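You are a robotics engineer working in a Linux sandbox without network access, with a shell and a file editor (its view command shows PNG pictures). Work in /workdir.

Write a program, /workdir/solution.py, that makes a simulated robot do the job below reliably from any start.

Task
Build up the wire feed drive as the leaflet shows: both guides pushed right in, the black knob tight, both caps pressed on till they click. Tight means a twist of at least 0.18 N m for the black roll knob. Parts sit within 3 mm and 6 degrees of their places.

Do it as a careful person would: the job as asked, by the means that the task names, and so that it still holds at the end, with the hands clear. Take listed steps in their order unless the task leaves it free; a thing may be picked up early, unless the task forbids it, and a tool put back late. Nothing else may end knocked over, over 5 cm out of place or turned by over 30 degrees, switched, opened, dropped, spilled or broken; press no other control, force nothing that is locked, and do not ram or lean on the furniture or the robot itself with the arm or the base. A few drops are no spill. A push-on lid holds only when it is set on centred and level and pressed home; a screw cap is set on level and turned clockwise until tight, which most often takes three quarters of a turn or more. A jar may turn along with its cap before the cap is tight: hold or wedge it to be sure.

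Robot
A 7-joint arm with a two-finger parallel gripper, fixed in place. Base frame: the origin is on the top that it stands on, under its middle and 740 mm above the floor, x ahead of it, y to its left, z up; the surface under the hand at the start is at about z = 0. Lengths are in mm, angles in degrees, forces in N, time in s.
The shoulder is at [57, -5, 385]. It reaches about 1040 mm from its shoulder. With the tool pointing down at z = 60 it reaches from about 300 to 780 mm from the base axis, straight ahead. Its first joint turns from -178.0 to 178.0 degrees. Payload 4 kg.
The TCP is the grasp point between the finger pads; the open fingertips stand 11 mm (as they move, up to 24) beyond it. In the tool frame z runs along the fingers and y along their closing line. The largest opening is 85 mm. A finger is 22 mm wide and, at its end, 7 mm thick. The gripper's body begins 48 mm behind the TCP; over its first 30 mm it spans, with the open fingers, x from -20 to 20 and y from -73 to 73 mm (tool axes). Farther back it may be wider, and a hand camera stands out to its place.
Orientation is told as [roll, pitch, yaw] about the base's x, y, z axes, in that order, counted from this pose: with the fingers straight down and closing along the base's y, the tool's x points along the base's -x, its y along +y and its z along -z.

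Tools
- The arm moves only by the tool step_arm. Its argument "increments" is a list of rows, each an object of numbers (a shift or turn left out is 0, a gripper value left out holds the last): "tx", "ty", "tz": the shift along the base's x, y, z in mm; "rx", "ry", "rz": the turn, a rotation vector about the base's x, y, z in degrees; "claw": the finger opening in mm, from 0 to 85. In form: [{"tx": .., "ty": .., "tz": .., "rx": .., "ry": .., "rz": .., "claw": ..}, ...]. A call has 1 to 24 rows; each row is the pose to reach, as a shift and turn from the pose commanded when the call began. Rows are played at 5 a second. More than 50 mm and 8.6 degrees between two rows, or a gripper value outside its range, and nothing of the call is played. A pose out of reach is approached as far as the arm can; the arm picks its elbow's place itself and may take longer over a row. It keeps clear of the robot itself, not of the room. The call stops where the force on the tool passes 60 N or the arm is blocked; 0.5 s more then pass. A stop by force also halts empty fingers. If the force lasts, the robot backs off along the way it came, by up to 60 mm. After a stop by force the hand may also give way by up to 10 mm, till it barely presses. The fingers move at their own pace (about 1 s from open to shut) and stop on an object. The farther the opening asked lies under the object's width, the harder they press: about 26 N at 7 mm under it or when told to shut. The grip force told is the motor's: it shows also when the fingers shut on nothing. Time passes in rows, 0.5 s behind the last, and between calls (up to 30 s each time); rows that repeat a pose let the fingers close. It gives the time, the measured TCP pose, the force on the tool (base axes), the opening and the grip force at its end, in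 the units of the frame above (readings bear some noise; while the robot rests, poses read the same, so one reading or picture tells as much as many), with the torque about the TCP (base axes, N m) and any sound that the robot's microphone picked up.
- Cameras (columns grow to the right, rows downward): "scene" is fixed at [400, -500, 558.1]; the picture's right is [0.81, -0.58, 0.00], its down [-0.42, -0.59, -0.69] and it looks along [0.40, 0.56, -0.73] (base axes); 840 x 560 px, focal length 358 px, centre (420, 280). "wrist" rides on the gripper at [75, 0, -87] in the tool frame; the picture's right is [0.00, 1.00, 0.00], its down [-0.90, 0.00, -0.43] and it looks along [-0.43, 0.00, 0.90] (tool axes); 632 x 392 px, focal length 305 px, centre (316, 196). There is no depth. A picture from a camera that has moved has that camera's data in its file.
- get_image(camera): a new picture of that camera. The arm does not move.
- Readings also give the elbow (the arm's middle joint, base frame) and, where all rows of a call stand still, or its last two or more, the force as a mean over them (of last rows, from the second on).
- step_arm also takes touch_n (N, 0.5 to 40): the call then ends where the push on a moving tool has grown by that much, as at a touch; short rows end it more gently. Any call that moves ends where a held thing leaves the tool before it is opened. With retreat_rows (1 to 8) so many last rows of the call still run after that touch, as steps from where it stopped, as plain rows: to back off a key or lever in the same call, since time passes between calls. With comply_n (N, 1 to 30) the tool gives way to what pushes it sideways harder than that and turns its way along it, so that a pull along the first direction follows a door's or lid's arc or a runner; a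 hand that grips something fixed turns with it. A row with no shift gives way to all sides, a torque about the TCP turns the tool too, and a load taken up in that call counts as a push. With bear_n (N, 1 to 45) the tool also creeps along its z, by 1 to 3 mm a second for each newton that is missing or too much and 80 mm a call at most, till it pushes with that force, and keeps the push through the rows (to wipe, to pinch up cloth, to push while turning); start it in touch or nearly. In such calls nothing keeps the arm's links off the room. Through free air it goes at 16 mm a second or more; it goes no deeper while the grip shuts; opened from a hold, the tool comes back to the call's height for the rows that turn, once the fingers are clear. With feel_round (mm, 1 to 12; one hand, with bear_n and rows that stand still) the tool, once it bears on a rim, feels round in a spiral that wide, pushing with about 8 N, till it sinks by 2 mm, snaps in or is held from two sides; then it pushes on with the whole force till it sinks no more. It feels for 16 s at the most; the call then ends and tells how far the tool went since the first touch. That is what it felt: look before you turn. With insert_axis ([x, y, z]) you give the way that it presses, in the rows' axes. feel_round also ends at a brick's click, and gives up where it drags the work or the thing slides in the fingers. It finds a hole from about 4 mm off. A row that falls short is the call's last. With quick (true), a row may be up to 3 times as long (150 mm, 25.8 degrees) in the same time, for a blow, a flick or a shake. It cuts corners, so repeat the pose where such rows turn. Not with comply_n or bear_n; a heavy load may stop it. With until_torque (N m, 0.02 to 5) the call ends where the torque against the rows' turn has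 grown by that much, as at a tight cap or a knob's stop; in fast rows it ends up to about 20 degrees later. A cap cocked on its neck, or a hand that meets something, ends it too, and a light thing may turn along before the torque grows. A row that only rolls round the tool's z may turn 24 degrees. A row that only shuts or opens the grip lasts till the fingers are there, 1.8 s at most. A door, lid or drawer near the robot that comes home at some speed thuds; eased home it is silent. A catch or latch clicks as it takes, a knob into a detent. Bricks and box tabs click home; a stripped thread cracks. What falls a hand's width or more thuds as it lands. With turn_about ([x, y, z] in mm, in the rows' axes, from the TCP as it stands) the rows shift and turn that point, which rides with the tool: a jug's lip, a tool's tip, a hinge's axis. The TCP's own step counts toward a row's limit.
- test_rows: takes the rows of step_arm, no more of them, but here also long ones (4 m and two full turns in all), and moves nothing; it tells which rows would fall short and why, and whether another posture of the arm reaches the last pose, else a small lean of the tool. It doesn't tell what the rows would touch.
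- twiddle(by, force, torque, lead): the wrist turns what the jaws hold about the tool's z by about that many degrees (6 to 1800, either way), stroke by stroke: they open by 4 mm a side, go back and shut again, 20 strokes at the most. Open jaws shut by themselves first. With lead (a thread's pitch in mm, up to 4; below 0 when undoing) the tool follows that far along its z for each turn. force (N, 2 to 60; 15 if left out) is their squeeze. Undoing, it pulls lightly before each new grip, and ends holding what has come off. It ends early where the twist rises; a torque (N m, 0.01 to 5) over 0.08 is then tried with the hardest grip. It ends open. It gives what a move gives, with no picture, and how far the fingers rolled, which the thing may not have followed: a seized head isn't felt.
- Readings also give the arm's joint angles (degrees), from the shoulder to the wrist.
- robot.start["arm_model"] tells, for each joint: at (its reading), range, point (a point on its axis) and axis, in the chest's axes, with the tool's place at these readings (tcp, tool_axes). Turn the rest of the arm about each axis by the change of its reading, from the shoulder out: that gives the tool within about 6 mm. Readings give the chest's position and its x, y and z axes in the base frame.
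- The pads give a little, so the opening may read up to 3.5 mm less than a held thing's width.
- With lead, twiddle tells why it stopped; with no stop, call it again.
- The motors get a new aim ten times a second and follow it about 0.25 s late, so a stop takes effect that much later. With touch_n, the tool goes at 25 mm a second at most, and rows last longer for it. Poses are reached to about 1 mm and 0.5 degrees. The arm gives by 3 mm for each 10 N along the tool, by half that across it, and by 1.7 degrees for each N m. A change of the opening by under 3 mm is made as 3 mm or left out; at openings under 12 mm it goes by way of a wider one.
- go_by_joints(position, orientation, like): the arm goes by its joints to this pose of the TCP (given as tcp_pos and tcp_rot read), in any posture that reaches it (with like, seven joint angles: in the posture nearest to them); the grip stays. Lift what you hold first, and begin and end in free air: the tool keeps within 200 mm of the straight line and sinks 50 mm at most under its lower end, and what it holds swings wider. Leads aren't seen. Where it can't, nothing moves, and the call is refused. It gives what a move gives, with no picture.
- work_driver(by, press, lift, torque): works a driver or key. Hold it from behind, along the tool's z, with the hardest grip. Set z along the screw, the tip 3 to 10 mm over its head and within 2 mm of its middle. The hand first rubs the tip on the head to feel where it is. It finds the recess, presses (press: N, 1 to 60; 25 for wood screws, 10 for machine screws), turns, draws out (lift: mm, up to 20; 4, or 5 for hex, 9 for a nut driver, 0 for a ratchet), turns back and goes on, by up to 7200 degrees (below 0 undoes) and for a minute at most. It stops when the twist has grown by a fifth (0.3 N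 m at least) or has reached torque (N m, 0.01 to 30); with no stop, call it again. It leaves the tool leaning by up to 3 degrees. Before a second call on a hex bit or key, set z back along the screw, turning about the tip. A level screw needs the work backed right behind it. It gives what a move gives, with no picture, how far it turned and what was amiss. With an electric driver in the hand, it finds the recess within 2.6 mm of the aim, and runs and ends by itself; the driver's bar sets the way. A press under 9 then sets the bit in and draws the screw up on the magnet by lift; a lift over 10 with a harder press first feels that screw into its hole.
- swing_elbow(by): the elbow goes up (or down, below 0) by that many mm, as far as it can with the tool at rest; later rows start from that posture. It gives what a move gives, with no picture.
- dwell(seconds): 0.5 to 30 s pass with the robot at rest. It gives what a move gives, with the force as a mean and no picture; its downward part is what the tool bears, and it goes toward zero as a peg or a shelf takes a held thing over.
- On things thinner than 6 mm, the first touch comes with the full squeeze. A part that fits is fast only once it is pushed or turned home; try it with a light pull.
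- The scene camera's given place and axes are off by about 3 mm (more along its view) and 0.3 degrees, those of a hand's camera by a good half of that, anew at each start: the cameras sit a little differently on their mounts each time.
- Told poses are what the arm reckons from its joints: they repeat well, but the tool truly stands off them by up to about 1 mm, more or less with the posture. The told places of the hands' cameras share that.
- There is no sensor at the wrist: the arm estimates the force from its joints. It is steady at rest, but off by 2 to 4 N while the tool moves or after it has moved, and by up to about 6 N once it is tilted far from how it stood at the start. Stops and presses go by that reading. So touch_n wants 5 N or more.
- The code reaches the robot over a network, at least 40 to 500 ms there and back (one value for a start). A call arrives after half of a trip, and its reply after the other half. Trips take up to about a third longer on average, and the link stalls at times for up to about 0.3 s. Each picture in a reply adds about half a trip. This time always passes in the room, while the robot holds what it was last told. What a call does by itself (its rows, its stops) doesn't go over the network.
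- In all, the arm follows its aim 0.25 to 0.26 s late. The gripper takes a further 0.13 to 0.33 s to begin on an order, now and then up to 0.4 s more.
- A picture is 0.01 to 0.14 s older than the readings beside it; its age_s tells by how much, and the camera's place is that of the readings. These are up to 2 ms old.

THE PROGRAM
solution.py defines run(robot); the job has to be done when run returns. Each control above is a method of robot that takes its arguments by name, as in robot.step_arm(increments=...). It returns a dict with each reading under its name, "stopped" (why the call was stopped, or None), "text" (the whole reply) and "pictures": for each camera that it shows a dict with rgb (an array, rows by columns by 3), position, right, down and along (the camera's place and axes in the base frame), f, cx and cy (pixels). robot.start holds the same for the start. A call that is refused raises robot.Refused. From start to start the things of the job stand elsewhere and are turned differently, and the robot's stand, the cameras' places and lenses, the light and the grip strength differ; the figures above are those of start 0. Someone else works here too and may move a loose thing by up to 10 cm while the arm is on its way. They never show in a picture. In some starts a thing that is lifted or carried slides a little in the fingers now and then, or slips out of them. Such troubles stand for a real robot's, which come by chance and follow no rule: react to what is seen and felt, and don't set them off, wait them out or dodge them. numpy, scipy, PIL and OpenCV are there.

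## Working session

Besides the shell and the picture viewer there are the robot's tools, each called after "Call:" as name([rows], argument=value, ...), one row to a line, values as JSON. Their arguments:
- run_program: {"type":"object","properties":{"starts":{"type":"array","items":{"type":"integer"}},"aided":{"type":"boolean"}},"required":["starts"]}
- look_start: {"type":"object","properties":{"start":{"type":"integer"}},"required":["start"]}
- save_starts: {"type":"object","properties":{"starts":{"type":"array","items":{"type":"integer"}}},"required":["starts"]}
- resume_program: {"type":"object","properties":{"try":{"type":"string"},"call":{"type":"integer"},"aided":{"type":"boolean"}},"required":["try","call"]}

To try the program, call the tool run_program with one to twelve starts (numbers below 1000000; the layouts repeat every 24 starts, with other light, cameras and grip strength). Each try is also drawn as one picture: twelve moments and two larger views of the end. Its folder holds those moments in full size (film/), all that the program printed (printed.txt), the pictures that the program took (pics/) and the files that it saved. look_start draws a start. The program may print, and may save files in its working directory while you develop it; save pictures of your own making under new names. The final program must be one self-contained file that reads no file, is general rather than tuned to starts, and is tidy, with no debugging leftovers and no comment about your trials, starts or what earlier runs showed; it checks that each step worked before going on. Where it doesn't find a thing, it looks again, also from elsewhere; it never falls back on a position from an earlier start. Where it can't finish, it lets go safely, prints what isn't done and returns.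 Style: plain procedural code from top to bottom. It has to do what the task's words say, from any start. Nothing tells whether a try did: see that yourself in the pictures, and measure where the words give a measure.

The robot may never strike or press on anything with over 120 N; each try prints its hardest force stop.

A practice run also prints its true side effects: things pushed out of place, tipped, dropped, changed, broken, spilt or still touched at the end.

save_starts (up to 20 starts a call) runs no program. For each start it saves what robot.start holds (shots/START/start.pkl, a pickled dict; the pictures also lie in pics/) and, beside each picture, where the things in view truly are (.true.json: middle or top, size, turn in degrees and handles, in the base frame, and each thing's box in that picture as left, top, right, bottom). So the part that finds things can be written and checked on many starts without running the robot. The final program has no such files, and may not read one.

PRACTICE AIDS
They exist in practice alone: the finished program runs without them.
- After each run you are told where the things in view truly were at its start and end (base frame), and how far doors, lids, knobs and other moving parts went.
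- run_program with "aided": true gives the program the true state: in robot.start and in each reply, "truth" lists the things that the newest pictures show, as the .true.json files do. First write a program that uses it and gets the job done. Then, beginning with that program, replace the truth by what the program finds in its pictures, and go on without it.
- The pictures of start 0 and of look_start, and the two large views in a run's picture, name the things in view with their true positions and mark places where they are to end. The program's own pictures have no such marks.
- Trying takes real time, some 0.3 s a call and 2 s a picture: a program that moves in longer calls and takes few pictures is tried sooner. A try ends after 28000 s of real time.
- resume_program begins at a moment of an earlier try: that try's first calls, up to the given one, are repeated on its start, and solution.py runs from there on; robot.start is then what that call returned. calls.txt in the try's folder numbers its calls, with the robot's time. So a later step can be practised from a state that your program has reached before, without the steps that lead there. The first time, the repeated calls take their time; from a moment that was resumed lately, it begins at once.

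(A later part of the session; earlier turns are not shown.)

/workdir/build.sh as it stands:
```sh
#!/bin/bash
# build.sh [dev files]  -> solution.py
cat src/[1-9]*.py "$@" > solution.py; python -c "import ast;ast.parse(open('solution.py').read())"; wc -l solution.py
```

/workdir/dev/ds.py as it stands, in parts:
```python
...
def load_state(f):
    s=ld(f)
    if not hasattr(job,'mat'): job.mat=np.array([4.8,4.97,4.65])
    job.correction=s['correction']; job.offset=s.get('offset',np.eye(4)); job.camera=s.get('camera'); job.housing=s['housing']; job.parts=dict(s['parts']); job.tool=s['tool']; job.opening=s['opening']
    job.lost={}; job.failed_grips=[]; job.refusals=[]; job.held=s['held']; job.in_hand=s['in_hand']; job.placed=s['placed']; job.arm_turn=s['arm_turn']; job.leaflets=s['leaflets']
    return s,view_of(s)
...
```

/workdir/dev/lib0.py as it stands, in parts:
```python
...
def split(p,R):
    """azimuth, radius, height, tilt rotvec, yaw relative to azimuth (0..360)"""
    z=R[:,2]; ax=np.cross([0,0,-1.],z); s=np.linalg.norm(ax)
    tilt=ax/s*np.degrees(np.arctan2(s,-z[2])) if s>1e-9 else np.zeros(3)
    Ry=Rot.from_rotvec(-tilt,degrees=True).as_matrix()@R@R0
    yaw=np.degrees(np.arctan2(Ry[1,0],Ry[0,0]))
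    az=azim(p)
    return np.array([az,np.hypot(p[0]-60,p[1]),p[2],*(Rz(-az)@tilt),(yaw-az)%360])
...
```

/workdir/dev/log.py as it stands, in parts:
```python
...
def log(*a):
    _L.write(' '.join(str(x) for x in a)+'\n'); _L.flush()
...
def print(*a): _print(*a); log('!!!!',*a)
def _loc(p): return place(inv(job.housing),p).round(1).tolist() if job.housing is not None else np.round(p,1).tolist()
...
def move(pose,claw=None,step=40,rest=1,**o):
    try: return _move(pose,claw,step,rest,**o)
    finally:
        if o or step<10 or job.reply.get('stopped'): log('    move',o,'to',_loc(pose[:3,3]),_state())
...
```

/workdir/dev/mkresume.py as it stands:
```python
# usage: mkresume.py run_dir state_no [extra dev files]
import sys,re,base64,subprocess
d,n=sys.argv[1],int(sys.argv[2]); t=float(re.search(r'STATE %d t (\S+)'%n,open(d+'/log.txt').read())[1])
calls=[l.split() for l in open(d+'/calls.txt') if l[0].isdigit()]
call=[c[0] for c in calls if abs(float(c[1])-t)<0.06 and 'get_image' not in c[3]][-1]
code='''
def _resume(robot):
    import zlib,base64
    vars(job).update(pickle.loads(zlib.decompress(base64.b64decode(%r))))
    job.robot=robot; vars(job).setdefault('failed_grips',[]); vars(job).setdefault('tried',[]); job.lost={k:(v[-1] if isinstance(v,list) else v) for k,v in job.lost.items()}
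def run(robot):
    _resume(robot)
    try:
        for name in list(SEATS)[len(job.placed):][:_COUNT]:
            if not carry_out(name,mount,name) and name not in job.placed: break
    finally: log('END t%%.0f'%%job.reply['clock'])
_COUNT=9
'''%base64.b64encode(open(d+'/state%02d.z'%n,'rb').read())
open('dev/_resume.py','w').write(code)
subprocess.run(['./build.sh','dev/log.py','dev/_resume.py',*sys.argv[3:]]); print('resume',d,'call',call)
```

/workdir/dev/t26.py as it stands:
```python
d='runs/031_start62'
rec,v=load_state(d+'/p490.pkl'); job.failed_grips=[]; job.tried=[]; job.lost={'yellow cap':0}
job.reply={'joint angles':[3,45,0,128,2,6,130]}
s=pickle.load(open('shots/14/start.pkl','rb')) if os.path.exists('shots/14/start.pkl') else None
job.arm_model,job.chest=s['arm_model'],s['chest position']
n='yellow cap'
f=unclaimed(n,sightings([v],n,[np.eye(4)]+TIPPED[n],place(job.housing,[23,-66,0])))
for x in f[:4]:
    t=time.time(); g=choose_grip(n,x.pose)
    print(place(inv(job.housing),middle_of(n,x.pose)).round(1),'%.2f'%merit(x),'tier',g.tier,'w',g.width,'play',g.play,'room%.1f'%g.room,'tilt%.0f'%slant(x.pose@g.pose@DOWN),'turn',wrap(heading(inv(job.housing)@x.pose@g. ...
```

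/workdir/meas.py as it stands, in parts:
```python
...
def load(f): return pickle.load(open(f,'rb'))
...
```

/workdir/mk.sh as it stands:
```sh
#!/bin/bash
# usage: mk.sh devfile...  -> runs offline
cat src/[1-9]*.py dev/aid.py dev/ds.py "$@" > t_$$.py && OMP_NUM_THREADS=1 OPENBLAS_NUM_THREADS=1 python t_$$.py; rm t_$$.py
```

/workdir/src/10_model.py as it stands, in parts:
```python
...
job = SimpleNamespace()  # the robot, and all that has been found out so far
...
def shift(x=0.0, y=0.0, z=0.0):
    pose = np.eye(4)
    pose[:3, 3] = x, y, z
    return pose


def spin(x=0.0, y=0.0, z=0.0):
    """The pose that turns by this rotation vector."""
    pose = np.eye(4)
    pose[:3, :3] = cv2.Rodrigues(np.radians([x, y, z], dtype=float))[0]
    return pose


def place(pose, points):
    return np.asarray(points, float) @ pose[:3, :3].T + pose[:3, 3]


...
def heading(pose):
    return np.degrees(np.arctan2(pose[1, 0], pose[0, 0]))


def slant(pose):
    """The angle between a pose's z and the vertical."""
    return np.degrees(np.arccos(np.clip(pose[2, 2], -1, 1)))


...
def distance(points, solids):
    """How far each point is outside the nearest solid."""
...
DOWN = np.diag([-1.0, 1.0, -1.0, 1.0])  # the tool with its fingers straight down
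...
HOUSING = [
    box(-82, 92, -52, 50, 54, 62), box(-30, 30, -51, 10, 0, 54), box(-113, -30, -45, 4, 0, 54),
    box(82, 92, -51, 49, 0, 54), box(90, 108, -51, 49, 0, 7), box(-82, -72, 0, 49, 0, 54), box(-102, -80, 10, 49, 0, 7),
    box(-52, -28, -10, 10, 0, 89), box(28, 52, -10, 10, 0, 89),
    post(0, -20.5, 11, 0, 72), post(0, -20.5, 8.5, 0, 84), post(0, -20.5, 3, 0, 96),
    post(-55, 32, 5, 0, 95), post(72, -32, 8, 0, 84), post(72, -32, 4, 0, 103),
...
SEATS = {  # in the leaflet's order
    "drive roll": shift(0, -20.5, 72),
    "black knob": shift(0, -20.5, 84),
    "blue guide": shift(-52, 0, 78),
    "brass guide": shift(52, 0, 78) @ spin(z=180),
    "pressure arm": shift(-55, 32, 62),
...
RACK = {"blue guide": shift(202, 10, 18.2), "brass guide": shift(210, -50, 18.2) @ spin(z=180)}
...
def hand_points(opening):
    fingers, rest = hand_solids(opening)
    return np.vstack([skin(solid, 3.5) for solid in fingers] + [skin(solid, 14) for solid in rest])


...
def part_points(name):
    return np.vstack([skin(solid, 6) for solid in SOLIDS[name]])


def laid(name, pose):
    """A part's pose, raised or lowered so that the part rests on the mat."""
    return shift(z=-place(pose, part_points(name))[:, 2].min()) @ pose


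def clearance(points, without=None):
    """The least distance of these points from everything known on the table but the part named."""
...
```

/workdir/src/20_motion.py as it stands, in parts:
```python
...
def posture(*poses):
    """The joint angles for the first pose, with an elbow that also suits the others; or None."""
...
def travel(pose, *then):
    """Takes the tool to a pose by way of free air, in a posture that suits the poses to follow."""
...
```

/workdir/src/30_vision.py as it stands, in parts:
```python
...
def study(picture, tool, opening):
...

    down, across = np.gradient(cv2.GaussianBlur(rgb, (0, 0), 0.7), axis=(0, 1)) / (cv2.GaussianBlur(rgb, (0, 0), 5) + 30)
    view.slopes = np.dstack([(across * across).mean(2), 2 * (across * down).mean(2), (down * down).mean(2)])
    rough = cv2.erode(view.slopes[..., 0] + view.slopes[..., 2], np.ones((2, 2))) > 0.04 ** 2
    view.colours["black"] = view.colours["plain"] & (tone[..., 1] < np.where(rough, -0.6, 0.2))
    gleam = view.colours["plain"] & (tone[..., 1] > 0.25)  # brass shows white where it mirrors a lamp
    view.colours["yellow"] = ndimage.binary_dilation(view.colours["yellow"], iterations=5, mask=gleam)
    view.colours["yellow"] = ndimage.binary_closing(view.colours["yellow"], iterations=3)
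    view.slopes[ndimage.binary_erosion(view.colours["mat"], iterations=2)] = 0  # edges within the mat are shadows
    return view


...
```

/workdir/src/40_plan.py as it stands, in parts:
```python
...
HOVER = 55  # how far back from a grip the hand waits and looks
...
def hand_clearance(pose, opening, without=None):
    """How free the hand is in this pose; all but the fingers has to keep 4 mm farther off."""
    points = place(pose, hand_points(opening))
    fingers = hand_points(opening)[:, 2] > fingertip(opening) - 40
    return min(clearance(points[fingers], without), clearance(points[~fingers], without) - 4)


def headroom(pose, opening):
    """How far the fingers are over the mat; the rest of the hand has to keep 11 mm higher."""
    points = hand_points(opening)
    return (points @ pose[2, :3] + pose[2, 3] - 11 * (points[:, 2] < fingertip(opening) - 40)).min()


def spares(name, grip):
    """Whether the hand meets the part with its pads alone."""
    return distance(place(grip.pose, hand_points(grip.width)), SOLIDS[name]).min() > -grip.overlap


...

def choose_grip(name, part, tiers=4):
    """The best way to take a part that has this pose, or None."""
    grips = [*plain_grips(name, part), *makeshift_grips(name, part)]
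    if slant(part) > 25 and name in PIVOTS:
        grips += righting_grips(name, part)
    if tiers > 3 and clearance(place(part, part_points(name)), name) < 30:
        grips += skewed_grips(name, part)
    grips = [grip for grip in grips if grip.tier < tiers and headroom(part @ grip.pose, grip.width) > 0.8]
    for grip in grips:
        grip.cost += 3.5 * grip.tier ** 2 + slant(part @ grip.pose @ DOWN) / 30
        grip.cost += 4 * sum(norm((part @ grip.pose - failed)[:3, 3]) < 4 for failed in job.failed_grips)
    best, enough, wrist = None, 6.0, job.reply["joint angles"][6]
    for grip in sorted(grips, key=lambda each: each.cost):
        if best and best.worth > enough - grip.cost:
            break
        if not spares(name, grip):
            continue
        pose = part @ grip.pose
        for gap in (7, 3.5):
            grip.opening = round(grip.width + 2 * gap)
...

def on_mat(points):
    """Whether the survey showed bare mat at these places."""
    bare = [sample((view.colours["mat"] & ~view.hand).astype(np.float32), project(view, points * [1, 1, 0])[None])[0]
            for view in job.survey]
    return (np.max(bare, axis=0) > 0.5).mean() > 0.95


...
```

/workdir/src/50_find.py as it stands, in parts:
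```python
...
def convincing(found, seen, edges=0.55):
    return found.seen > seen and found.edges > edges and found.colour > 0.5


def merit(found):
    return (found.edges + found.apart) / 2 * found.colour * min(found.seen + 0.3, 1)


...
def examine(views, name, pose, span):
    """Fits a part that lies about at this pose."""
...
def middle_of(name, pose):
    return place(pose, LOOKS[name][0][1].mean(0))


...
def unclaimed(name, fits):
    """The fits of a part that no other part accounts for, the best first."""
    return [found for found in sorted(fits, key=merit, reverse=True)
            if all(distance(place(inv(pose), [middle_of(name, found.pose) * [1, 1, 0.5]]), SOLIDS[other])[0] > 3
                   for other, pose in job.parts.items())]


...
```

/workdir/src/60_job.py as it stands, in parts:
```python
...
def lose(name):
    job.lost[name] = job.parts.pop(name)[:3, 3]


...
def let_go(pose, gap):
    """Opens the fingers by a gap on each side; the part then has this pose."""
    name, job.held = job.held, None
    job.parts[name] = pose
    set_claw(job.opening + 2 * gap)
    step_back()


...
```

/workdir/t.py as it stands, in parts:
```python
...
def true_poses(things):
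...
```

```bash
cd /workdir && python - <<'EOF'
def sub(f,a,b,n=1):
    s=open(f).read(); assert s.count(a)==n,(f,a,s.count(a)); open(f,'w').write(s.replace(a,b))
P='src/40_plan.py'
s=open(P).read(); i=s.index('    best, enough, wrist = None'); j=s.index('def on_mat')
print(s[i:j])
open(P,'w').write(s[:i]+'''    best, wrist = None, job.reply["joint angles"][6]
    for grip in sorted(grips, key=lambda each: each.cost):
        pose, needed = part @ grip.pose, best.worth + grip.cost if best else -np.inf
        if needed > comfort(np.inf):
            break
        if comfort(clearance(place(pose, hand_points(grip.width + 7)[::5]), name)) < needed or not spares(name, grip):
            continue
        for gap in (7, 3.5):
            grip.opening = round(grip.width + 2 * gap)
            grip.room = min(hand_clearance(pose @ shift(z=-back), grip.opening, name) for back in (0, 25, HOVER))
            if grip.room > 3.5:
                break
        grip.worth = comfort(min(grip.room, gap)) - grip.cost
        joints = posture(pose @ shift(z=-HOVER), pose) if best is None or grip.worth > best.worth else None
        if joints is not None:
            grip.worth -= (abs(joints[6] - wrist) + 3 * abs(joints[2]) + 5 * max(0, 12 - abs(joints[5]))) / 600
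            if best is None or grip.worth > best.worth:
                best = grip
    return best


'''+s[j:])
sub(P,'''def choose_grip(''','''def comfort(room):
    """What this much room round the hand is worth."""
    return min(room, 6) - 2 * max(0, 1.5 - room)


def choose_grip(''')
EOF
./mk.sh dev/t26.py; cat dev/t17.py | head -30; cat dev/t13.py | head -40
```

```text
    best, enough, wrist = None, 6.0, job.reply["joint angles"][6]
    for grip in sorted(grips, key=lambda each: each.cost):
        if best and best.worth > enough - grip.cost:
            break
        if not spares(name, grip):
            continue
        pose = part @ grip.pose
        for gap in (7, 3.5):
            grip.opening = round(grip.width + 2 * gap)
            grip.room = min(hand_clearance(pose @ shift(z=-back), grip.opening, name) for back in (0, 25, HOVER))
            if grip.room > 3.5:
                break
        grip.worth = min(grip.room, gap, enough) - grip.cost - 2 * max(0, 1.5 - grip.room)
        joints = posture(pose @ shift(z=-HOVER), pose) if best is None or grip.worth > best.worth else None
        if joints is not None:
            grip.worth -= (abs(joints[6] - wrist) + 3 * abs(joints[2]) + 5 * max(0, 12 - abs(joints[5]))) / 600
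            if best is None or grip.worth > best.worth:
                best = grip
    return best



[ 23.  -66.5   8.6] 0.70 tier 2 w 23 play 7 room5.8 tilt30 turn -90.0 3.9s
[ 23.1 -66.6   8.6] 0.70 tier 2 w 23 play 7 room5.9 tilt30 turn -90.0 3.5s
[ 26.  -64.8   8.6] 0.67 tier 2 w 23 play 7 room5.9 tilt30 turn -90.0 4.5s
[ 26.  -64.8   8.6] 0.66 tier 2 w 24 play 8 room6.0 tilt30 turn -90.0 4.3s
# true / false merits of sightings over survey views
import re,collections
T=collections.defaultdict(list);F=collections.defaultdict(list)
dirs=[d for a in os.environ.get('RUNS','020 025').split() for d in sorted(glob.glob(f'runs/{a}_start*'))]
for d in dirs:
    txt=open(d+'/log.txt').read(); part=txt[txt.index('SURVEY'):txt.index('leaflets')]
    ks=re.findall(r'look (p\d+)',part)[:6]; truth={}
    for k in ks: truth.update(true_poses(ld(f'{d}/{k}.pkl')['truth']))
    for k in ks:
        s,v=load_state(f'{d}/{k}.pkl')
        for n in RANKING:
            rest=np.eye(4); turns=[0] if is_round(n,rest) else range(0,360,6)
            rough=candidates(v,LOOKS[n],laid(n,rest),turns,(job.housing,*TABLE),fixtures(v))
            poses=[p for sc,p in rough if sc>0.6*rough[0][0]]+([job.housing@RACK[n]] if n in RACK else [])
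            for p in poses:
                f=examine([v],n,p,8)
                if f.seen<.5: continue
                ds={m:distance(place(inv(truth[m]),[middle_of(n,f.pose)*[1,1,.5]]),SOLIDS[m])[0] for m in truth}
                ok=n in truth and norm(middle_of(n,f.pose)-middle_of(n,truth[n]))<6 and norm(f.pose[:2,3]-truth[n][:2,3])<10
                tag=(round(merit(f),2),fs(f),d[5:]+'/'+k,round(slant(f.pose)))
                if ok: T[n].append(tag)
                elif not any(ds.get(m,99)<3 for m in RANKING[:RANKING.index(n)]): F[n].append(tag+(min(ds,key=ds.get) if min(ds.values())<3 else '',))
for n in RANKING:
    print(n,'TRUE',len(T[n]),np.percentile([t[0] for t in T[n]],[0,5,20,50]).round(2),'flipped',sum(t[3]>90 for t in T[n]),min(T[n]))
    for t in sorted(F[n],reverse=True)[:2]: print('     false',t)
import re
dirs=[d for a in os.environ.get('RUNS','019 020').split() for d in sorted(glob.glob(f'runs/{a}_start*'))]
for d in dirs:
    txt=open(d+'/log.txt').read(); part=txt[txt.index('SURVEY'):txt.index('leaflets')]
    seen={n:[] for n in RANKING}; truth={}; t0=time.time(); false=[]
    for k in re.findall(r'look (p\d+)',part):
        s,v=load_state(f'{d}/{k}.pkl'); truth.update(true_poses(s['truth'])); job.parts={}
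        for name,fits in seen.items():
            if name == "black knob" or not any(each.seen > 0.95 and each.edges > 0.72 for each in fits):
                fits+=sightings([v],name,[np.eye(4)])
            for f in unclaimed(name,fits)[:1]: job.parts[name]=f.pose
    out=[]
    for n in SEATS:
        if n not in job.parts: out.append(f'{n}:MISSING'); continue
        if n not in truth: out.append(f'{n}:notruth'); continue
        e=norm(middle_of(n,job.parts[n])-middle_of(n,truth[n])); y=wrap(heading(inv(truth[n])@job.parts[n]),SEAT_TURNS[n][1])*(SEAT_TURNS[n][1]>15)
        if e>5 or abs(y)>4: out.append(f'{n}:err{e:.1f} yaw{y:.0f}')
        good=[merit(f) for f in seen[n] if norm(middle_of(n,f.pose)-middle_of(n,truth[n]))<6]
        bad=[(merit(f),f) for f in seen[n] if min(norm(middle_of(n,f.pose)-middle_of(m,truth[m])) for m in truth)>25]
        if bad: false.append(f"{n} true{max(good,default=0):.2f} false{max(b[0] for b in bad):.2f}")
    print(d[5:],'%.0fs'%(time.time()-t0),out,false)
```

```bash
cd /workdir && sed -i 's/turns,(job.housing,\*TABLE),fixtures(v))/turns,(job.housing,*TABLE),fixtures(v),"mat")/' dev/t17.py && (RUNS="028" ./mk.sh dev/t17.py > /tmp/t17_a.txt &) ; sleep 3; cp src/30_vision.py /tmp/30.bak; sed -i 's/iterations=2)\] = 0  # edges within/iterations=2)] *= 0.25  # edges within/' src/30_vision.py; (RUNS="028" ./mk.sh dev/t17.py > /tmp/t17_b.txt &); sleep 2; D=runs/031_start62 N="drive roll" P="11 12,13" ./mk.sh dev/t22.py; cp /tmp/30.bak src/30_vision.py; sleep 150; cut -c1-150 /tmp/t17_a.txt; echo; cut -c1-150 /tmp/t17_b.txt
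```

```text
11 9.6s
     [-154.1 -136.3   19.8] slant90 head-50 sc0.71 seen1.00 edges0.52 col0.70 ap1.00 merit0.54
     [-154.  -136.2   19.8] slant90 head128 sc0.73 seen1.00 edges0.49 col0.71 ap1.00 merit0.53
     [-293.6  -56.6    6. ] slant0 head-1 sc0.57 seen1.00 edges0.19 col0.71 ap0.74 merit0.33
     [-66.6 -87.6   6. ] slant0 head-12 sc0.55 seen1.00 edges0.24 col0.53 ap1.00 merit0.33
     [-273.6   -4.7    6. ] slant0 head-2 sc0.56 seen1.00 edges0.21 col0.59 ap0.89 merit0.33
12,13 12.5s
     [-152.4 -135.4   19.8] slant90 head-52 sc0.72 seen1.00 edges0.56 col0.62 ap1.00 merit0.48
     [-152.4 -135.4   19.8] slant90 head128 sc0.74 seen1.00 edges0.55 col0.62 ap1.00 merit0.48
     [-289.   -43.4    6. ] slant0 head16 sc0.58 seen0.56 edges0.19 col0.84 ap0.65 merit0.31
     [-288.9  -43.4    6. ] slant0 head23 sc0.42 seen0.56 edges0.19 col0.84 ap0.65 merit0.31
     [-293.   -95.2   19.8] slant90 head-111 sc0.70 seen0.92 edges0.16 col0.71 ap0.68 merit0.30
```

```bash
cd /workdir && while pgrep -f "python t_" >/dev/null; do sleep 5; done; cut -c1-150 /tmp/t17_a.txt; echo; cut -c1-150 /tmp/t17_b.txt
```

```text
(no output)
```

```bash
cd /workdir && ls -la /tmp/t17_*; ps aux | grep "t_" | head; ls t_*.py 2>/dev/null; ls runs/028_start48 | head -5
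```

```text
-rw-r--r-- 1 agent agent 0 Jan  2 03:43 /tmp/t17_a.txt
-rw-r--r-- 1 agent agent 0 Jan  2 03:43 /tmp/t17_b.txt
root        28  0.0  0.0      0     0 ?        I<   Jan01   0:00 [kworker/R-inet_frag_wq]
root        31  0.0  0.0      0     0 ?        I<   Jan01   0:00 [kworker/R-cgroup_pidlist_destroy]
root        46  0.0  0.0      0     0 ?        I<   Jan01   0:00 [kworker/R-blkcg_punt_bio]
agent     8780  0.0  0.0   4320  2664 ?        S    03:46   0:00 grep t_
t_8724.py
t_8732.py
calls.txt
film
film.png
log.txt
p001.pkl
```

```bash
cd /workdir && while ls t_*.py >/dev/null 2>&1; do sleep 5; done; cut -c1-130 /tmp/t17_a.txt; echo; cut -c1-130 /tmp/t17_b.txt
```

```text
tensioner TRUE 22 [0.56 0.59 0.62 0.7 ] flipped 0 (np.float64(0.56), 'seen1.00 edges0.77 col0.63 ap1.00', '028_start54/p010', 0)
     false (np.float64(0.31), 'seen0.72 edges0.33 col0.64 ap0.64', '028_start56/p007', 0, 'red cap')
     false (np.float64(0.27), 'seen1.00 edges0.19 col0.52 ap0.88', '028_start57/p010', 0, 'red cap')
pressure arm TRUE 31 [0.48 0.57 0.63 0.75] flipped 0 (np.float64(0.48), 'seen0.63 edges0.32 col0.88 ap0.84', '028_start51/p006', 0
     false (np.float64(0.63), 'seen1.00 edges0.55 col0.88 ap0.89', '028_start58/p010', 0, 'pressure arm')
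     false (np.float64(0.62), 'seen1.00 edges0.55 col0.90 ap0.83', '028_start55/p009', 0, 'pressure arm')
blue guide TRUE 24 [0.76 0.77 0.81 0.84] flipped 0 (np.float64(0.76), 'seen1.00 edges0.73 col0.88 ap1.00', '028_start50/p007', 0)
brass guide TRUE 24 [0.53 0.55 0.64 0.68] flipped 0 (np.float64(0.53), 'seen1.00 edges0.64 col0.64 ap1.00', '028_start53/p008', 0)
     false (np.float64(0.47), 'seen0.71 edges0.42 col0.68 ap0.95', '028_start55/p009', 0, '')
     false (np.float64(0.46), 'seen0.76 edges0.42 col0.65 ap0.99', '028_start56/p010', 0, 'yellow cap')
drive roll TRUE 37 [0.7  0.74 0.78 0.83] flipped 0 (np.float64(0.7), 'seen0.60 edges0.73 col0.90 ap1.00', '028_start59/p009', 0)
     false (np.float64(0.53), 'seen0.71 edges0.31 col0.81 ap0.99', '028_start50/p007', 0, 'pressure roller')
     false (np.float64(0.49), 'seen0.76 edges0.36 col0.91 ap0.71', '028_start59/p008', 0, '')
pressure roller TRUE 39 [0.49 0.58 0.64 0.77] flipped 0 (np.float64(0.49), 'seen0.56 edges0.74 col0.68 ap0.94', '028_start51/p007'
     false (np.float64(0.66), 'seen1.00 edges0.47 col0.90 ap1.00', '028_start54/p009', 0, 'black knob')
     false (np.float64(0.64), 'seen1.00 edges0.46 col0.91 ap0.96', '028_start49/p008', 0, 'black knob')
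red cap TRUE 38 [0.48 0.71 0.81 0.83] flipped 0 (np.float64(0.48), 'seen0.72 edges0.84 col0.52 ap1.00', '028_start54/p007', 0)
     false (np.float64(0.26), 'seen1.00 edges0.38 col0.44 ap0.79', '028_start59/p010', 0, '')
     false (np.float64(0.26), 'seen0.57 edges0.28 col0.92 ap0.36', '028_start58/p010', 0, '')
yellow cap TRUE 42 [0.41 0.75 0.77 0.85] flipped 0 (np.float64(0.41), 'seen0.62 edges0.47 col0.60 ap1.00', '028_start48/p009', 0)
     false (np.float64(0.41), 'seen0.62 edges0.41 col0.64 ap1.00', '028_start48/p010', 0, 'yellow cap')
black knob TRUE 40 [0.35 0.57 0.63 0.68] flipped 0 (np.float64(0.35), 'seen0.54 edges0.77 col0.48 ap0.96', '028_start58/p008', 0)
     false (np.float64(0.34), 'seen1.00 edges0.33 col0.68 ap0.66', '028_start50/p007', 0, '')
     false (np.float64(0.31), 'seen1.00 edges0.22 col0.71 ap0.66', '028_start48/p007', 0, '')

tensioner TRUE 22 [0.56 0.6  0.63 0.7 ] flipped 0 (np.float64(0.56), 'seen1.00 edges0.78 col0.63 ap1.00', '028_start54/p010', 0)
     false (np.float64(0.32), 'seen0.68 edges0.36 col0.67 ap0.62', '028_start56/p007', 0, '')
     false (np.float64(0.27), 'seen1.00 edges0.21 col0.53 ap0.78', '028_start57/p009', 0, 'red cap')
pressure arm TRUE 31 [0.49 0.58 0.64 0.75] flipped 0 (np.float64(0.49), 'seen0.63 edges0.35 col0.88 ap0.84', '028_start51/p006', 0
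     false (np.float64(0.63), 'seen1.00 edges0.56 col0.90 ap0.83', '028_start55/p009', 0, 'pressure arm')
     false (np.float64(0.63), 'seen1.00 edges0.55 col0.88 ap0.89', '028_start58/p010', 0, 'pressure arm')
blue guide TRUE 24 [0.76 0.77 0.81 0.84] flipped 0 (np.float64(0.76), 'seen1.00 edges0.73 col0.88 ap1.00', '028_start50/p007', 0)
brass guide TRUE 24 [0.53 0.55 0.64 0.68] flipped 0 (np.float64(0.53), 'seen1.00 edges0.64 col0.64 ap1.00', '028_start53/p008', 0)
     false (np.float64(0.46), 'seen0.76 edges0.43 col0.65 ap0.99', '028_start56/p010', 0, 'yellow cap')
     false (np.float64(0.46), 'seen0.71 edges0.41 col0.67 ap0.95', '028_start55/p009', 0, '')
drive roll TRUE 37 [0.7  0.75 0.79 0.83] flipped 0 (np.float64(0.7), 'seen0.61 edges0.74 col0.89 ap1.00', '028_start59/p009', 0)
     false (np.float64(0.53), 'seen0.71 edges0.31 col0.81 ap0.99', '028_start50/p007', 0, 'pressure roller')
     false (np.float64(0.49), 'seen0.76 edges0.36 col0.91 ap0.71', '028_start59/p008', 0, '')
pressure roller TRUE 39 [0.5  0.59 0.65 0.78] flipped 0 (np.float64(0.5), 'seen0.56 edges0.78 col0.68 ap0.94', '028_start51/p007',
     false (np.float64(0.66), 'seen1.00 edges0.47 col0.90 ap1.00', '028_start54/p009', 0, 'black knob')
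     false (np.float64(0.65), 'seen1.00 edges0.40 col0.92 ap1.00', '028_start49/p007', 0, 'black knob')
red cap TRUE 38 [0.48 0.71 0.81 0.83] flipped 0 (np.float64(0.48), 'seen0.72 edges0.84 col0.52 ap1.00', '028_start54/p007', 0)
     false (np.float64(0.26), 'seen1.00 edges0.38 col0.45 ap0.79', '028_start59/p010', 0, '')
     false (np.float64(0.26), 'seen0.57 edges0.28 col0.92 ap0.36', '028_start58/p010', 0, '')
yellow cap TRUE 42 [0.41 0.75 0.77 0.85] flipped 0 (np.float64(0.41), 'seen0.62 edges0.48 col0.60 ap1.00', '028_start48/p009', 0)
     false (np.float64(0.41), 'seen0.62 edges0.42 col0.63 ap1.00', '028_start48/p010', 0, 'yellow cap')
black knob TRUE 42 [0.37 0.46 0.65 0.71] flipped 0 (np.float64(0.37), 'seen0.54 edges0.83 col0.48 ap0.96', '028_start58/p008', 0)
     false (np.float64(0.33), 'seen1.00 edges0.34 col0.67 ap0.66', '028_start50/p007', 0, '')
     false (np.float64(0.32), 'seen1.00 edges0.21 col0.74 ap0.64', '028_start50/p007', 0, '')
```

```bash
cd /workdir && cat > dev/t27.py <<'EOF'
# hover accuracy
import re,collections
E=collections.defaultdict(list)
for d in [d for a in os.environ.get('RUNS','028 026 025').split() for d in sorted(glob.glob(f'runs/{a}_start*'))]:
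    for k,n in re.findall(r'look (p\d+)[^\n]*\n(?:  DROPPED[^\n]*\n)?  examine (.+?) seen',open(d+'/log.txt').read()):
        s,v=load_state(f'{d}/{k}.pkl'); T=true_poses(s['truth'])
        if n not in T or n not in job.parts or slant(job.parts[n])>5 or n in RACK: continue
        f=examine([v],n,job.parts[n],7)
        e=norm((middle_of(n,f.pose)-middle_of(n,T[n]))[:2])
        if e<12: E[n].append((e,f.edges))
for n,e in E.items():
    e=np.array(e); print(n,len(e),'err',np.percentile(e[:,0],[50,90,100]).round(2),'edges',np.percentile(e[:,1],[0,10,50]).round(2))
EOF
(./mk.sh dev/t27.py > /tmp/a.txt 2>&1 &); sleep 3; sed -i 's/iterations=2)\] = 0  # edges within the mat are shadows/iterations=2)] *= 0.25  # edges within the mat are mostly shadows/' src/30_vision.py; ./mk.sh dev/t27.py > /tmp/b.txt 2>&1;  while ls t_*.py >/dev/null 2>&1; do sleep 2; done; cat /tmp/a.txt; echo; cat /tmp/b.txt
```

```text
drive roll 36 err [0.74 1.45 1.74] edges [0.7  0.73 0.82]
black knob 31 err [0.79 1.35 2.14] edges [0.35 0.44 0.56]
pressure arm 32 err [1.4  2.66 5.86] edges [0.22 0.49 0.71]
red cap 26 err [0.76 1.21 1.31] edges [0.52 0.66 0.74]
pressure roller 23 err [0.71 1.4  2.03] edges [0.77 0.77 0.81]
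yellow cap 25 err [0.82 1.64 1.8 ] edges [0.71 0.74 0.78]
tensioner 30 err [0.74 1.4  2.11] edges [0.49 0.57 0.62]

drive roll 36 err [0.74 1.45 1.76] edges [0.73 0.75 0.82]
black knob 31 err [0.74 1.45 2.09] edges [0.4  0.49 0.63]
pressure arm 32 err [1.4  2.66 5.88] edges [0.26 0.59 0.71]
red cap 26 err [0.76 1.21 1.31] edges [0.52 0.66 0.74]
pressure roller 23 err [0.71 1.4  2.02] edges [0.77 0.79 0.82]
yellow cap 25 err [0.82 1.64 1.8 ] edges [0.71 0.74 0.78]
tensioner 30 err [0.72 1.39 2.11] edges [0.49 0.57 0.64]
```

```bash
cd /workdir && python - <<'EOF'
def sub(f,a,b,n=1):
    s=open(f).read(); assert s.count(a)==n,(f,a,s.count(a)); open(f,'w').write(s.replace(a,b))
sub('src/50_find.py','sorted(fits, key=merit, reverse=True)\n            if all(','sorted(fits, key=lambda each: -merit(each) - 0.1 * convincing(each, 0.7))\n            if all(')
EOF
python dev/mkresume.py runs/031_start62 2
```

```text
1600 solution.py
resume runs/031_start62 call 31
```

Call:
resume_program(try="031_start62", call=31, aided=true)

```text
start 62: the program ran to its end; ended at 1089 s after 347 calls; force stops 0; side effects: none; picture: runs/032_start62/film.png
truly, at the start (base frame, mm): square-bored drive roll middle [537.0, -62.0, 6.0], turned 172.0 degrees; pressure arm middle [634.0, 230.0, 20.0], turned 117.0 degrees; pressure roller middle [479.0, -134.0, 6.0], turned -22.0 degrees; blue inlet guide middle [331.0, -171.0, 18.0], turned 135.0 degrees; brass outlet guide middle [291.0, -126.0, 18.0], turned -45.0 degrees; orange-knobbed tensioner middle [332.0, 160.0, 10.0], turned 97.0 degrees; black roll knob middle [451.0, 94.0, 12.0], turned -1.0 degrees; red pivot cap middle [269.0, 18.0, 8.0], turned 61.0 degrees; yellow axle cap middle [354.0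, 39.0, 8.0], turned -55.0 degrees; red tray middle [163.0, -262.0, 12.0], turned -135.0 degrees; feed drive leaflet middle [632.0, -180.0, 133.0], turned -135.0 degrees; torch leaflet middle [229.0, -540.0, 133.0], turned -135.0 degrees; cream swirl ring middle [67.0, -223.0, 8.0], turned -135.0 degrees; light switch rocker middle [768.0, -202.0, 453.0], turned to 7.0 degrees (shut -7.0, open 7.0)
truly, at the end (base frame, mm): square-bored drive roll middle [455.0, -3.0, 78.0], turned -45.0 degrees; pressure arm middle [482.0, -41.0, 82.0], turned -135.0 degrees; pressure roller middle [481.0, -29.0, 78.0], turned 8.0 degrees; blue inlet guide middle [503.0, 15.0, 78.0], turned -170.0 degrees; brass outlet guide middle [438.0, -50.0, 78.0], turned -45.0 degrees; orange-knobbed tensioner middle [434.0, -84.0, 94.0], turned -135.0 degrees; black roll knob middle [456.0, -3.0, 96.0], turned 10.0 degrees; red pivot cap middle [532.0, -2.0, 95.0], turned -74.0 degrees; yellow axle cap middle [481.0, -29.0, 93.0], turned -70.0 degrees; feed drive leaflet middle [632.0, -180.0, 133.0], turned -135.0 degrees; red tray middle [163.0, -262.0, 12.0], turned -135.0 degrees; cream swirl ring middle [67.0, -223.0, 8.0], turned -135.0 degrees
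truly, parts that move: light switch rocker turns from -7 (shut) to 7 (open) degrees: 7 at the start, 7 to 7 on the way, 7 at the end
brass guide: it slipped out of the fingers
```

```bash
cd /workdir && grep -E "FOUND|grip |examine|!!!!|FAILED|DROPPED" runs/032_start62/log.txt | cut -c1-190 | head -30; python dev/mkresume.py runs/031_start62 13
```

```text
  FOUND drive roll [-152.3, -135.4, 19.8] slant90 p003
  grip tier=1 turn270 w40 tilt43 room41.5 open54 at [-147.6, -131.7, 19.8] slant90
  examine drive roll seen1.00 edges0.43 col0.52 ap1.00 moved [-0.1  0. ] 0 TRUE [-152.0, -135.6, 20.0] tool[6.3, 0.2, 75.2] yaw-51 tilt90
  grip tier=0 turn240 w40 tilt0 room14.4 open54 at [-140.0, -120.0, 0.0] slant0
  examine drive roll seen1.00 edges0.81 col0.92 ap1.00 moved [0.6 0.2] -38 
  grip tier=0 turn270 w40 tilt0 room7.9 open54 at [-140.5, -119.6, 0.0] slant0
  examine drive roll seen1.00 edges0.80 col0.93 ap1.00 moved [ 0. -0.] -1 
  grip tier=0 turn75 w30 tilt0 room10.9 open44 at [-66.8, -92.8, 0.1] slant0
  examine black knob seen1.00 edges0.58 col0.91 ap1.00 moved [ 0.8 -0.2] 0 
  grip tier=0 turn180 w15 tilt0 room5.3 open29 at [201.2, 10.1, 18.3] slant0
  examine blue guide seen1.00 edges0.87 col0.92 ap1.00 moved [ 0.6 -0.2] 1 TRUE [207.8, 9.1, 18.1] tool[20.2, 1.3, 71.4] yaw-90 tilt90
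  grip tier=0 turn180 w15 tilt0 room4.2 open29 at [209.0, -48.0, 18.3] slant0
  examine brass guide seen1.00 edges0.74 col0.90 ap1.00 moved [0.2 1.8] -2 TRUE [204.0, -51.0, 18.1] tool[19.0, -2.1, 71.3] yaw90 tilt90
    swing FAILED from [-21, 32, 0, 132, 0, 16, 67] to [-16, 34, 0, 125, 0, 21, 61] [107.9, 0.0, 129.2] at [-15, 34, 1, 125, -1, 21, 62] [ 0.3 -0.4  0.1] t599.1 H[110.0, -1.1, 130.0] F[1.7, -
!!!! brass guide: it slipped out of the fingers
  DROPPED brass guide from [96.3, -1.1, 113.7] TRUE [165.3, -6.3, 9.1] tool[-25.5, 40.1, 91.6] yaw-90 tilt92
  FOUND brass guide [143.5, -7.3, 7.6] slant0 p025
  grip tier=0 turn180 w15 tilt0 room12.4 open29 at [159.3, -6.3, 7.6] slant0
  examine brass guide seen0.60 edges0.81 col0.97 ap1.00 moved [-0.6  0.1] -1 TRUE [165.3, -6.3, 9.1] tool[20.0, -0.1, 72.2] yaw-90 tilt92
  grip tier=0 turn105 w22 tilt0 room95.0 open36 at [-265.4, -1.2, 0.1] slant0
  examine pressure arm seen1.00 edges0.72 col0.79 ap1.00 moved [-1.  1.] 0 TRUE [-290.8, -58.7, 20.1] tool[22.8, -58.6, 70.6] yaw-108 tilt0
  grip tier=1 turn180 w22 tilt10 room39.7 open36 at [115.1, -167.2, 0.3] slant0
  examine red cap seen1.00 edges0.74 col0.97 ap1.00 moved [ 1.8 -0.6] 0 TRUE [117.3, -168.6, 8.3] tool[6.6, 1.8, 75.9] yaw-164 tilt0
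  grip tier=0 turn225 w22 tilt0 room6.1 open36 at [-20.0, -120.0, 0.3] slant0
  examine red cap seen1.00 edges0.84 col0.93 ap1.00 moved [-0.4 -0.4] -0 TRUE [-19.0, -120.8, 8.3] tool[-1.5, 0.3, 72.9] yaw-74 tilt0
  grip tier=0 turn60 w30 tilt0 room4.6 open44 at [75.5, 88.5, 0.1] slant0
  examine pressure roller seen1.00 edges0.88 col0.91 ap0.96 moved [ 1.4 -0.5] 0 TRUE [77.3, 87.6, 6.1] tool[3.1, -1.8, 75.0] yaw113 tilt0
  grip tier=0 turn105 w18 tilt0 room31.7 open32 at [42.2, -122.6, 0.1] slant0
  examine yellow cap seen1.00 edges0.77 col1.00 ap1.00 moved [-0.4 -0.2] 0 TRUE [42.5, -122.7, 8.1] tool[0.2, 0.0, 72.7] yaw80 tilt0
  grip tier=0 turn0 w6 tilt0 room89.0 open20 at [-70.1, -190.6, -0.2] slant0
1600 solution.py
resume runs/031_start62 call 1335
```

Call:
resume_program(try="031_start62", call=1335, aided=true)

```text
start 62: the program ran to its end; ended at 5190 s after 94 calls; force stops 0; side effects: none; picture: runs/033_start62/film.png
truly, at the start (base frame, mm): square-bored drive roll middle [537.0, -62.0, 6.0], turned 172.0 degrees; pressure arm middle [634.0, 230.0, 20.0], turned 117.0 degrees; pressure roller middle [479.0, -134.0, 6.0], turned -22.0 degrees; blue inlet guide middle [331.0, -171.0, 18.0], turned 135.0 degrees; brass outlet guide middle [291.0, -126.0, 18.0], turned -45.0 degrees; orange-knobbed tensioner middle [332.0, 160.0, 10.0], turned 97.0 degrees; black roll knob middle [451.0, 94.0, 12.0], turned -1.0 degrees; red pivot cap middle [269.0, 18.0, 8.0], turned 61.0 degrees; yellow axle cap middle [354.0, 39.0, 8.0], turned -55.0 degrees; red tray middle [163.0, -262.0, 12.0], turned -135.0 degrees; feed drive leaflet middle [632.0, -180.0, 133.0], turned -135.0 degrees; torch leaflet middle [229.0, -540.0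, 133.0], turned -135.0 degrees; cream swirl ring middle [67.0, -223.0, 8.0], turned -135.0 degrees; light switch rocker middle [768.0, -202.0, 453.0], turned to 7.0 degrees (shut -7.0, open 7.0)
truly, at the end (base frame, mm): square-bored drive roll middle [490.0, 170.0, 6.0], turned -159.0 degrees; pressure arm middle [482.0, -41.0, 82.0], turned -135.0 degrees; pressure roller middle [481.0, -29.0, 78.0], turned -7.0 degrees; blue inlet guide middle [503.0, 15.0, 78.0], turned -149.0 degrees; brass outlet guide middle [303.0, -114.0, 19.0], turned -109.0 degrees; orange-knobbed tensioner middle [435.0, -84.0, 94.0], turned -135.0 degrees; black roll knob middle [456.0, -3.0, 96.0], turned 16.0 degrees; red pivot cap middle [228.0, -15.0, 11.0], turned -23.0 degrees; yellow axle cap middle [481.0, -29.0, 93.0], turned -112.0 degrees; feed drive leaflet middle [632.0, -180.0, 133.0], turned -135.0 degrees; red tray middle [163.0, -262.0, 12.0], turned -135.0 degrees; cream swirl ring middle [67.0, -223.0, 8.0], turned -135.0 degrees
truly, parts that move: light switch rocker turns from -7 (shut) to 7 (open) degrees: 7 at the start, 7 to 7 on the way, 7 at the end; door lever turns from 0 (shut) to 40 (open) degrees: -0 at the start, -0 to -0 on the way, -0 at the end
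tensioner: it slipped out of the fingers
```

```bash
cd /workdir && grep -vE "^    (swing) " runs/033_start62/log.txt | cut -c1-190 | head -50; python - <<'EOF'
import pickle
s=pickle.load(open('runs/033_start62/p001.pkl','rb'))
for t in s['truth']: print(t['name'],t['centre'],t.get('tilt'))
EOF
```

```text
STATE 1 t 5031.8
MOUNT yellow cap t5032 cpu2
STRAIGHTEN_ARM t5032 cpu2
SEARCH yellow cap t5032 cpu2
  look p001 t4981.0 H[29.2, -110.3, 158.0] F[-0.3, -1.6, -1.3] w85.1  
  sightings yellow cap 1 [([21.0, -88.0, 8.5], 90, 'seen1.00 edges0.91 col0.98 ap1.00'), ([9.0, -98.3, 8.5], 90, 'seen1.00 edges0.88 col0.97 ap1.00'), ([20.3, -98.9, 8.5], 90, 'seen1.00 edge
  look p002 t4985.3 H[-7.8, -116.0, 107.0] F[1.2, 0.3, -1.1] w85.1  
  look p003 t4990.4 H[-27.4, -92.8, 103.9] F[0.7, -0.2, 1.3] w85.1  
  sightings yellow cap 2 [([21.8, -88.1, 8.6], 90, 'seen1.00 edges0.84 col0.96 ap1.00'), ([21.6, -88.0, 8.6], 90, 'seen1.00 edges0.83 col0.96 ap1.00'), ([9.5, -97.9, 8.6], 90, 'seen1.00 edge
  FOUND yellow cap [14.3, -94.2, 8.6] slant90 p003
TAKE yellow cap 0.2 t4990 cpu5
  grip tier=1 turn270 w18 tilt45 room6.7 open32 at [21.8, -88.1, 8.6] slant90
  look p004 t4999.0 H[-27.3, -127.8, 65.4] F[2.0, -0.2, -0.5] w31.4  
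  examine yellow cap seen1.00 edges0.85 col0.96 ap1.00 moved [-0.3  0. ] 0 TRUE [16.3, -93.5, 9.0] tool[-0.7, 0.6, 79.1] yaw122 tilt86
    move {'touch_n': 8} to [2.8, -103.9, 26.5] t5003.6 H[3.1, -103.9, 26.0] F[0.9, -0.4, -0.4] w31.4  
SET_DOWN t5007 cpu6
    move {'touch_n': 6} to [-33.3, -131.3, 19.2] t5021.9 H[-34.3, -131.4, 25.1] F[1.9, 0.3, 0.2] w18.1  stopped in row 13: TOUCH; the commanded pose now lies on the row's lin
TAKE yellow cap 0.5 t5025 cpu7
  grip tier=0 turn180 w18 tilt0 room9.2 open32 at [-20.0, -120.0, 0.0] slant0
  look p005 t5034.7 H[-20.0, -120.2, 81.0] F[0.9, 0.0, -1.0] w32.6  
  examine yellow cap seen1.00 edges0.80 col0.91 ap1.00 moved [0.5 0.4] -0 TRUE [-19.8, -119.6, 8.0] tool[0.2, 0.4, 73.0] yaw-117 tilt0
    move {'touch_n': 8} to [-20.6, -119.8, 26.3] t5038.9 H[-20.4, -119.9, 25.9] F[0.9, 0.2, -0.1] w32.6  
PUT_ON_PIN yellow cap t5042 cpu9
  look p006 t5054.9 H[0.1, 15.5, 147.4] F[0.3, -0.5, -0.3] w17.8  
  INHAND yellow cap seen0.80 edges0.83 col0.95 ap0.96 [0.35 0.28 0.  ] [ 0. -0. -0.] TRUE [1.2, 15.4, 130.0] tool[0.0, -1.1, 17.4] yaw23 tilt0
  bearings 2 seen1.00 edges0.95 col1.00 ap0.98 [-0.2   0.1   0.04] turn 0.00
  bearings 7 seen0.91 edges0.72 col0.99 ap0.44 [ 0. -0.  0.] turn 0.10
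    move {'touch_n': 8} to [0.0, 15.8, 121.9] t5058.1 H[-0.2, 15.7, 121.6] F[-0.2, -0.5, -0.6] w17.8  
    move {'touch_n': 8} to [0.2, 15.8, 108.4] t5060.4 H[-0.1, 16.0, 110.4] F[0.4, -0.3, 0.3] w17.8  stopped in row 7: TOUCH; the commanded pose now lies on the row's line
  look p007 t5063.3 H[-0.1, 16.0, 165.2] F[0.3, -0.1, -0.4] w23.3  
  bearings 2 seen1.00 edges0.94 col1.00 ap0.96 [ 0.17  0.23 -0.02] turn 0.00
  bearings 7 seen1.00 edges0.78 col0.87 ap0.34 [0. 0. 0.] turn 0.13
  SIGHTED yellow cap seen1.00 edges0.78 col0.97 ap1.00 proud 2.4 yaw -0.0 TRUE [0.5, 15.8, 94.0] tool[-0.2, -0.8, 71.2] yaw23 tilt0
PRESS_CAP yellow cap 2.4 t5063 cpu10
    move {'touch_n': 6} to [0.0, 15.6, 122.7] t5068.9 H[0.3, 15.7, 126.1] F[0.8, -0.3, 1.4] w0.0  stopped in row 7: TOUCH; the commanded pose now lies on the row's line
    move {} to [0.3, 15.7, 121.6] t5070.4 H[0.1, 15.9, 125.9] F[-1.1, -0.2, 9.3] w0.0  
    move {} to [1.0, 14.9, 117.1] t5071.9 H[0.1, 15.8, 125.7] F[-2.1, -0.4, 19.6] w0.0  
    move {} to [2.0, 14.1, 112.6] t5073.4 H[0.4, 15.6, 124.5] F[-3.4, -0.9, 26.0] w0.0 snap 
  look p008 t5075.7 H[0.1, 15.9, 180.4] F[0.9, -1.1, -1.1] w0.0  
  bearings 2 seen1.00 edges0.93 col1.00 ap0.95 [ 0.17 -0.25 -0.  ] turn 0.00
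  bearings 7 seen1.00 edges0.81 col0.87 ap0.32 [-0.  0.  0.] turn 0.22
  SIGHTED yellow cap seen1.00 edges0.82 col0.98 ap1.00 proud 0.4 yaw 0.0 TRUE [1.0, 15.3, 93.0] tool[0.7, -1.1, 87.4] yaw23 tilt0
STATE 2 t 5075.7
MOUNT tensioner t5076 cpu10
STRAIGHTEN_ARM t5076 cpu10
TAKE tensioner 0.5 t5076 cpu10
  grip tier=0 turn0 w6 tilt0 room89.1 open20 at [-70.3, -190.7, 0.0] slant0
  look p009 t5089.0 H[-46.6, -209.4, 83.5] F[1.4, -0.4, 0.7] w20.0  
  examine tensioner seen1.00 edges0.65 col0.68 ap1.00 moved [-0.9 -0.5] -0 TRUE [-28.1, -223.6, 10.0] tool[-23.3, 0.1, 73.5] yaw-128 tilt0
    move {'touch_n': 8} to [-47.7, -209.0, 29.3] t5093.5 H[-47.2, -209.3, 29.4] F[-0.1, 0.2, 0.4] w20.0  
square-bored drive roll [490.0, 170.0, 6.0] 0
pressure arm [481.0, -41.0, 82.0] 0
pressure roller [481.0, -29.0, 78.0] 0
blue inlet guide [503.0, 15.0, 78.0] 89
brass outlet guide [303.0, -114.0, 19.0] 76
orange-knobbed tensioner [332.0, 160.0, 10.0] 0
black roll knob [456.0, -3.0, 96.0] 0
red pivot cap [228.0, -15.0, 11.0] 85
yellow axle cap [393.0, 37.0, 9.0] 86
feed drive leaflet [632.0, -180.0, 133.0] 0
red tray [163.0, -262.0, 12.0] 0
cream swirl ring [67.0, -223.0, 8.0] 0
```

```bash
cd /workdir && cat > dev/stage2.py <<'EOF'

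# ---- practice only: parts are first left, tipped, close to the housing's walls
_fetch=fetch; _staged=set(); _rng=np.random.default_rng(int(abs(hash(os.getcwd()))%100000+time.time()%1000))
def fetch(name):
    _fetch(name)
    if name in _staged or name not in _WHICH: return
    _staged.add(name); t0=time.process_time()
    while time.process_time()-t0<40:
        R=spin(z=_rng.uniform(0,360))@spin(y=_rng.uniform(-62,62)*(name not in ('tensioner','pressure arm') and name not in RACK))@DOWN@job.in_hand; R[:3,3]=0
        P=shift(z=3)@job.housing@shift(_rng.uniform(-150,140),_rng.uniform(-110,90))@laid(name,R); P[2,3]-=job.housing[2,3]
        if not 1.5<distance(place(inv(job.housing)@P,part_points(name)),HOUSING).min()<9 or clearance(place(P,part_points(name)))<1: continue
        T=P@inv(job.in_hand); o=round(job.opening)+10
        if headroom(T,o)>1 and min(hand_clearance(X,o) for X in (T,shift(z=45)@T,T@shift(z=-55)))>1.5 and posture(shift(z=45)@T,T) is not None: break
    else: return
    travel(shift(z=45)@T,T); move(T,step=4,touch_n=6); log('STAGED',name,_loc(P[:3,3]),round(heading(inv(job.housing)@P)),'slant',round(slant(P)))
    let_go(P,5); _W[name]=_loc(P[:3,3]); job.parts[name]=shift(z=30)@P; lose(name)
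    raise RuntimeError('staged, as if slipped')
_carry=carry_out
def carry_out(name,*a):
    ok=_carry(name,*a)
    log('RESULT',name,ok)
    return ok
_WHICH=list(SEATS)
EOF
./build.sh dev/log.py dev/stage2.py
```

```text
1611 solution.py
```

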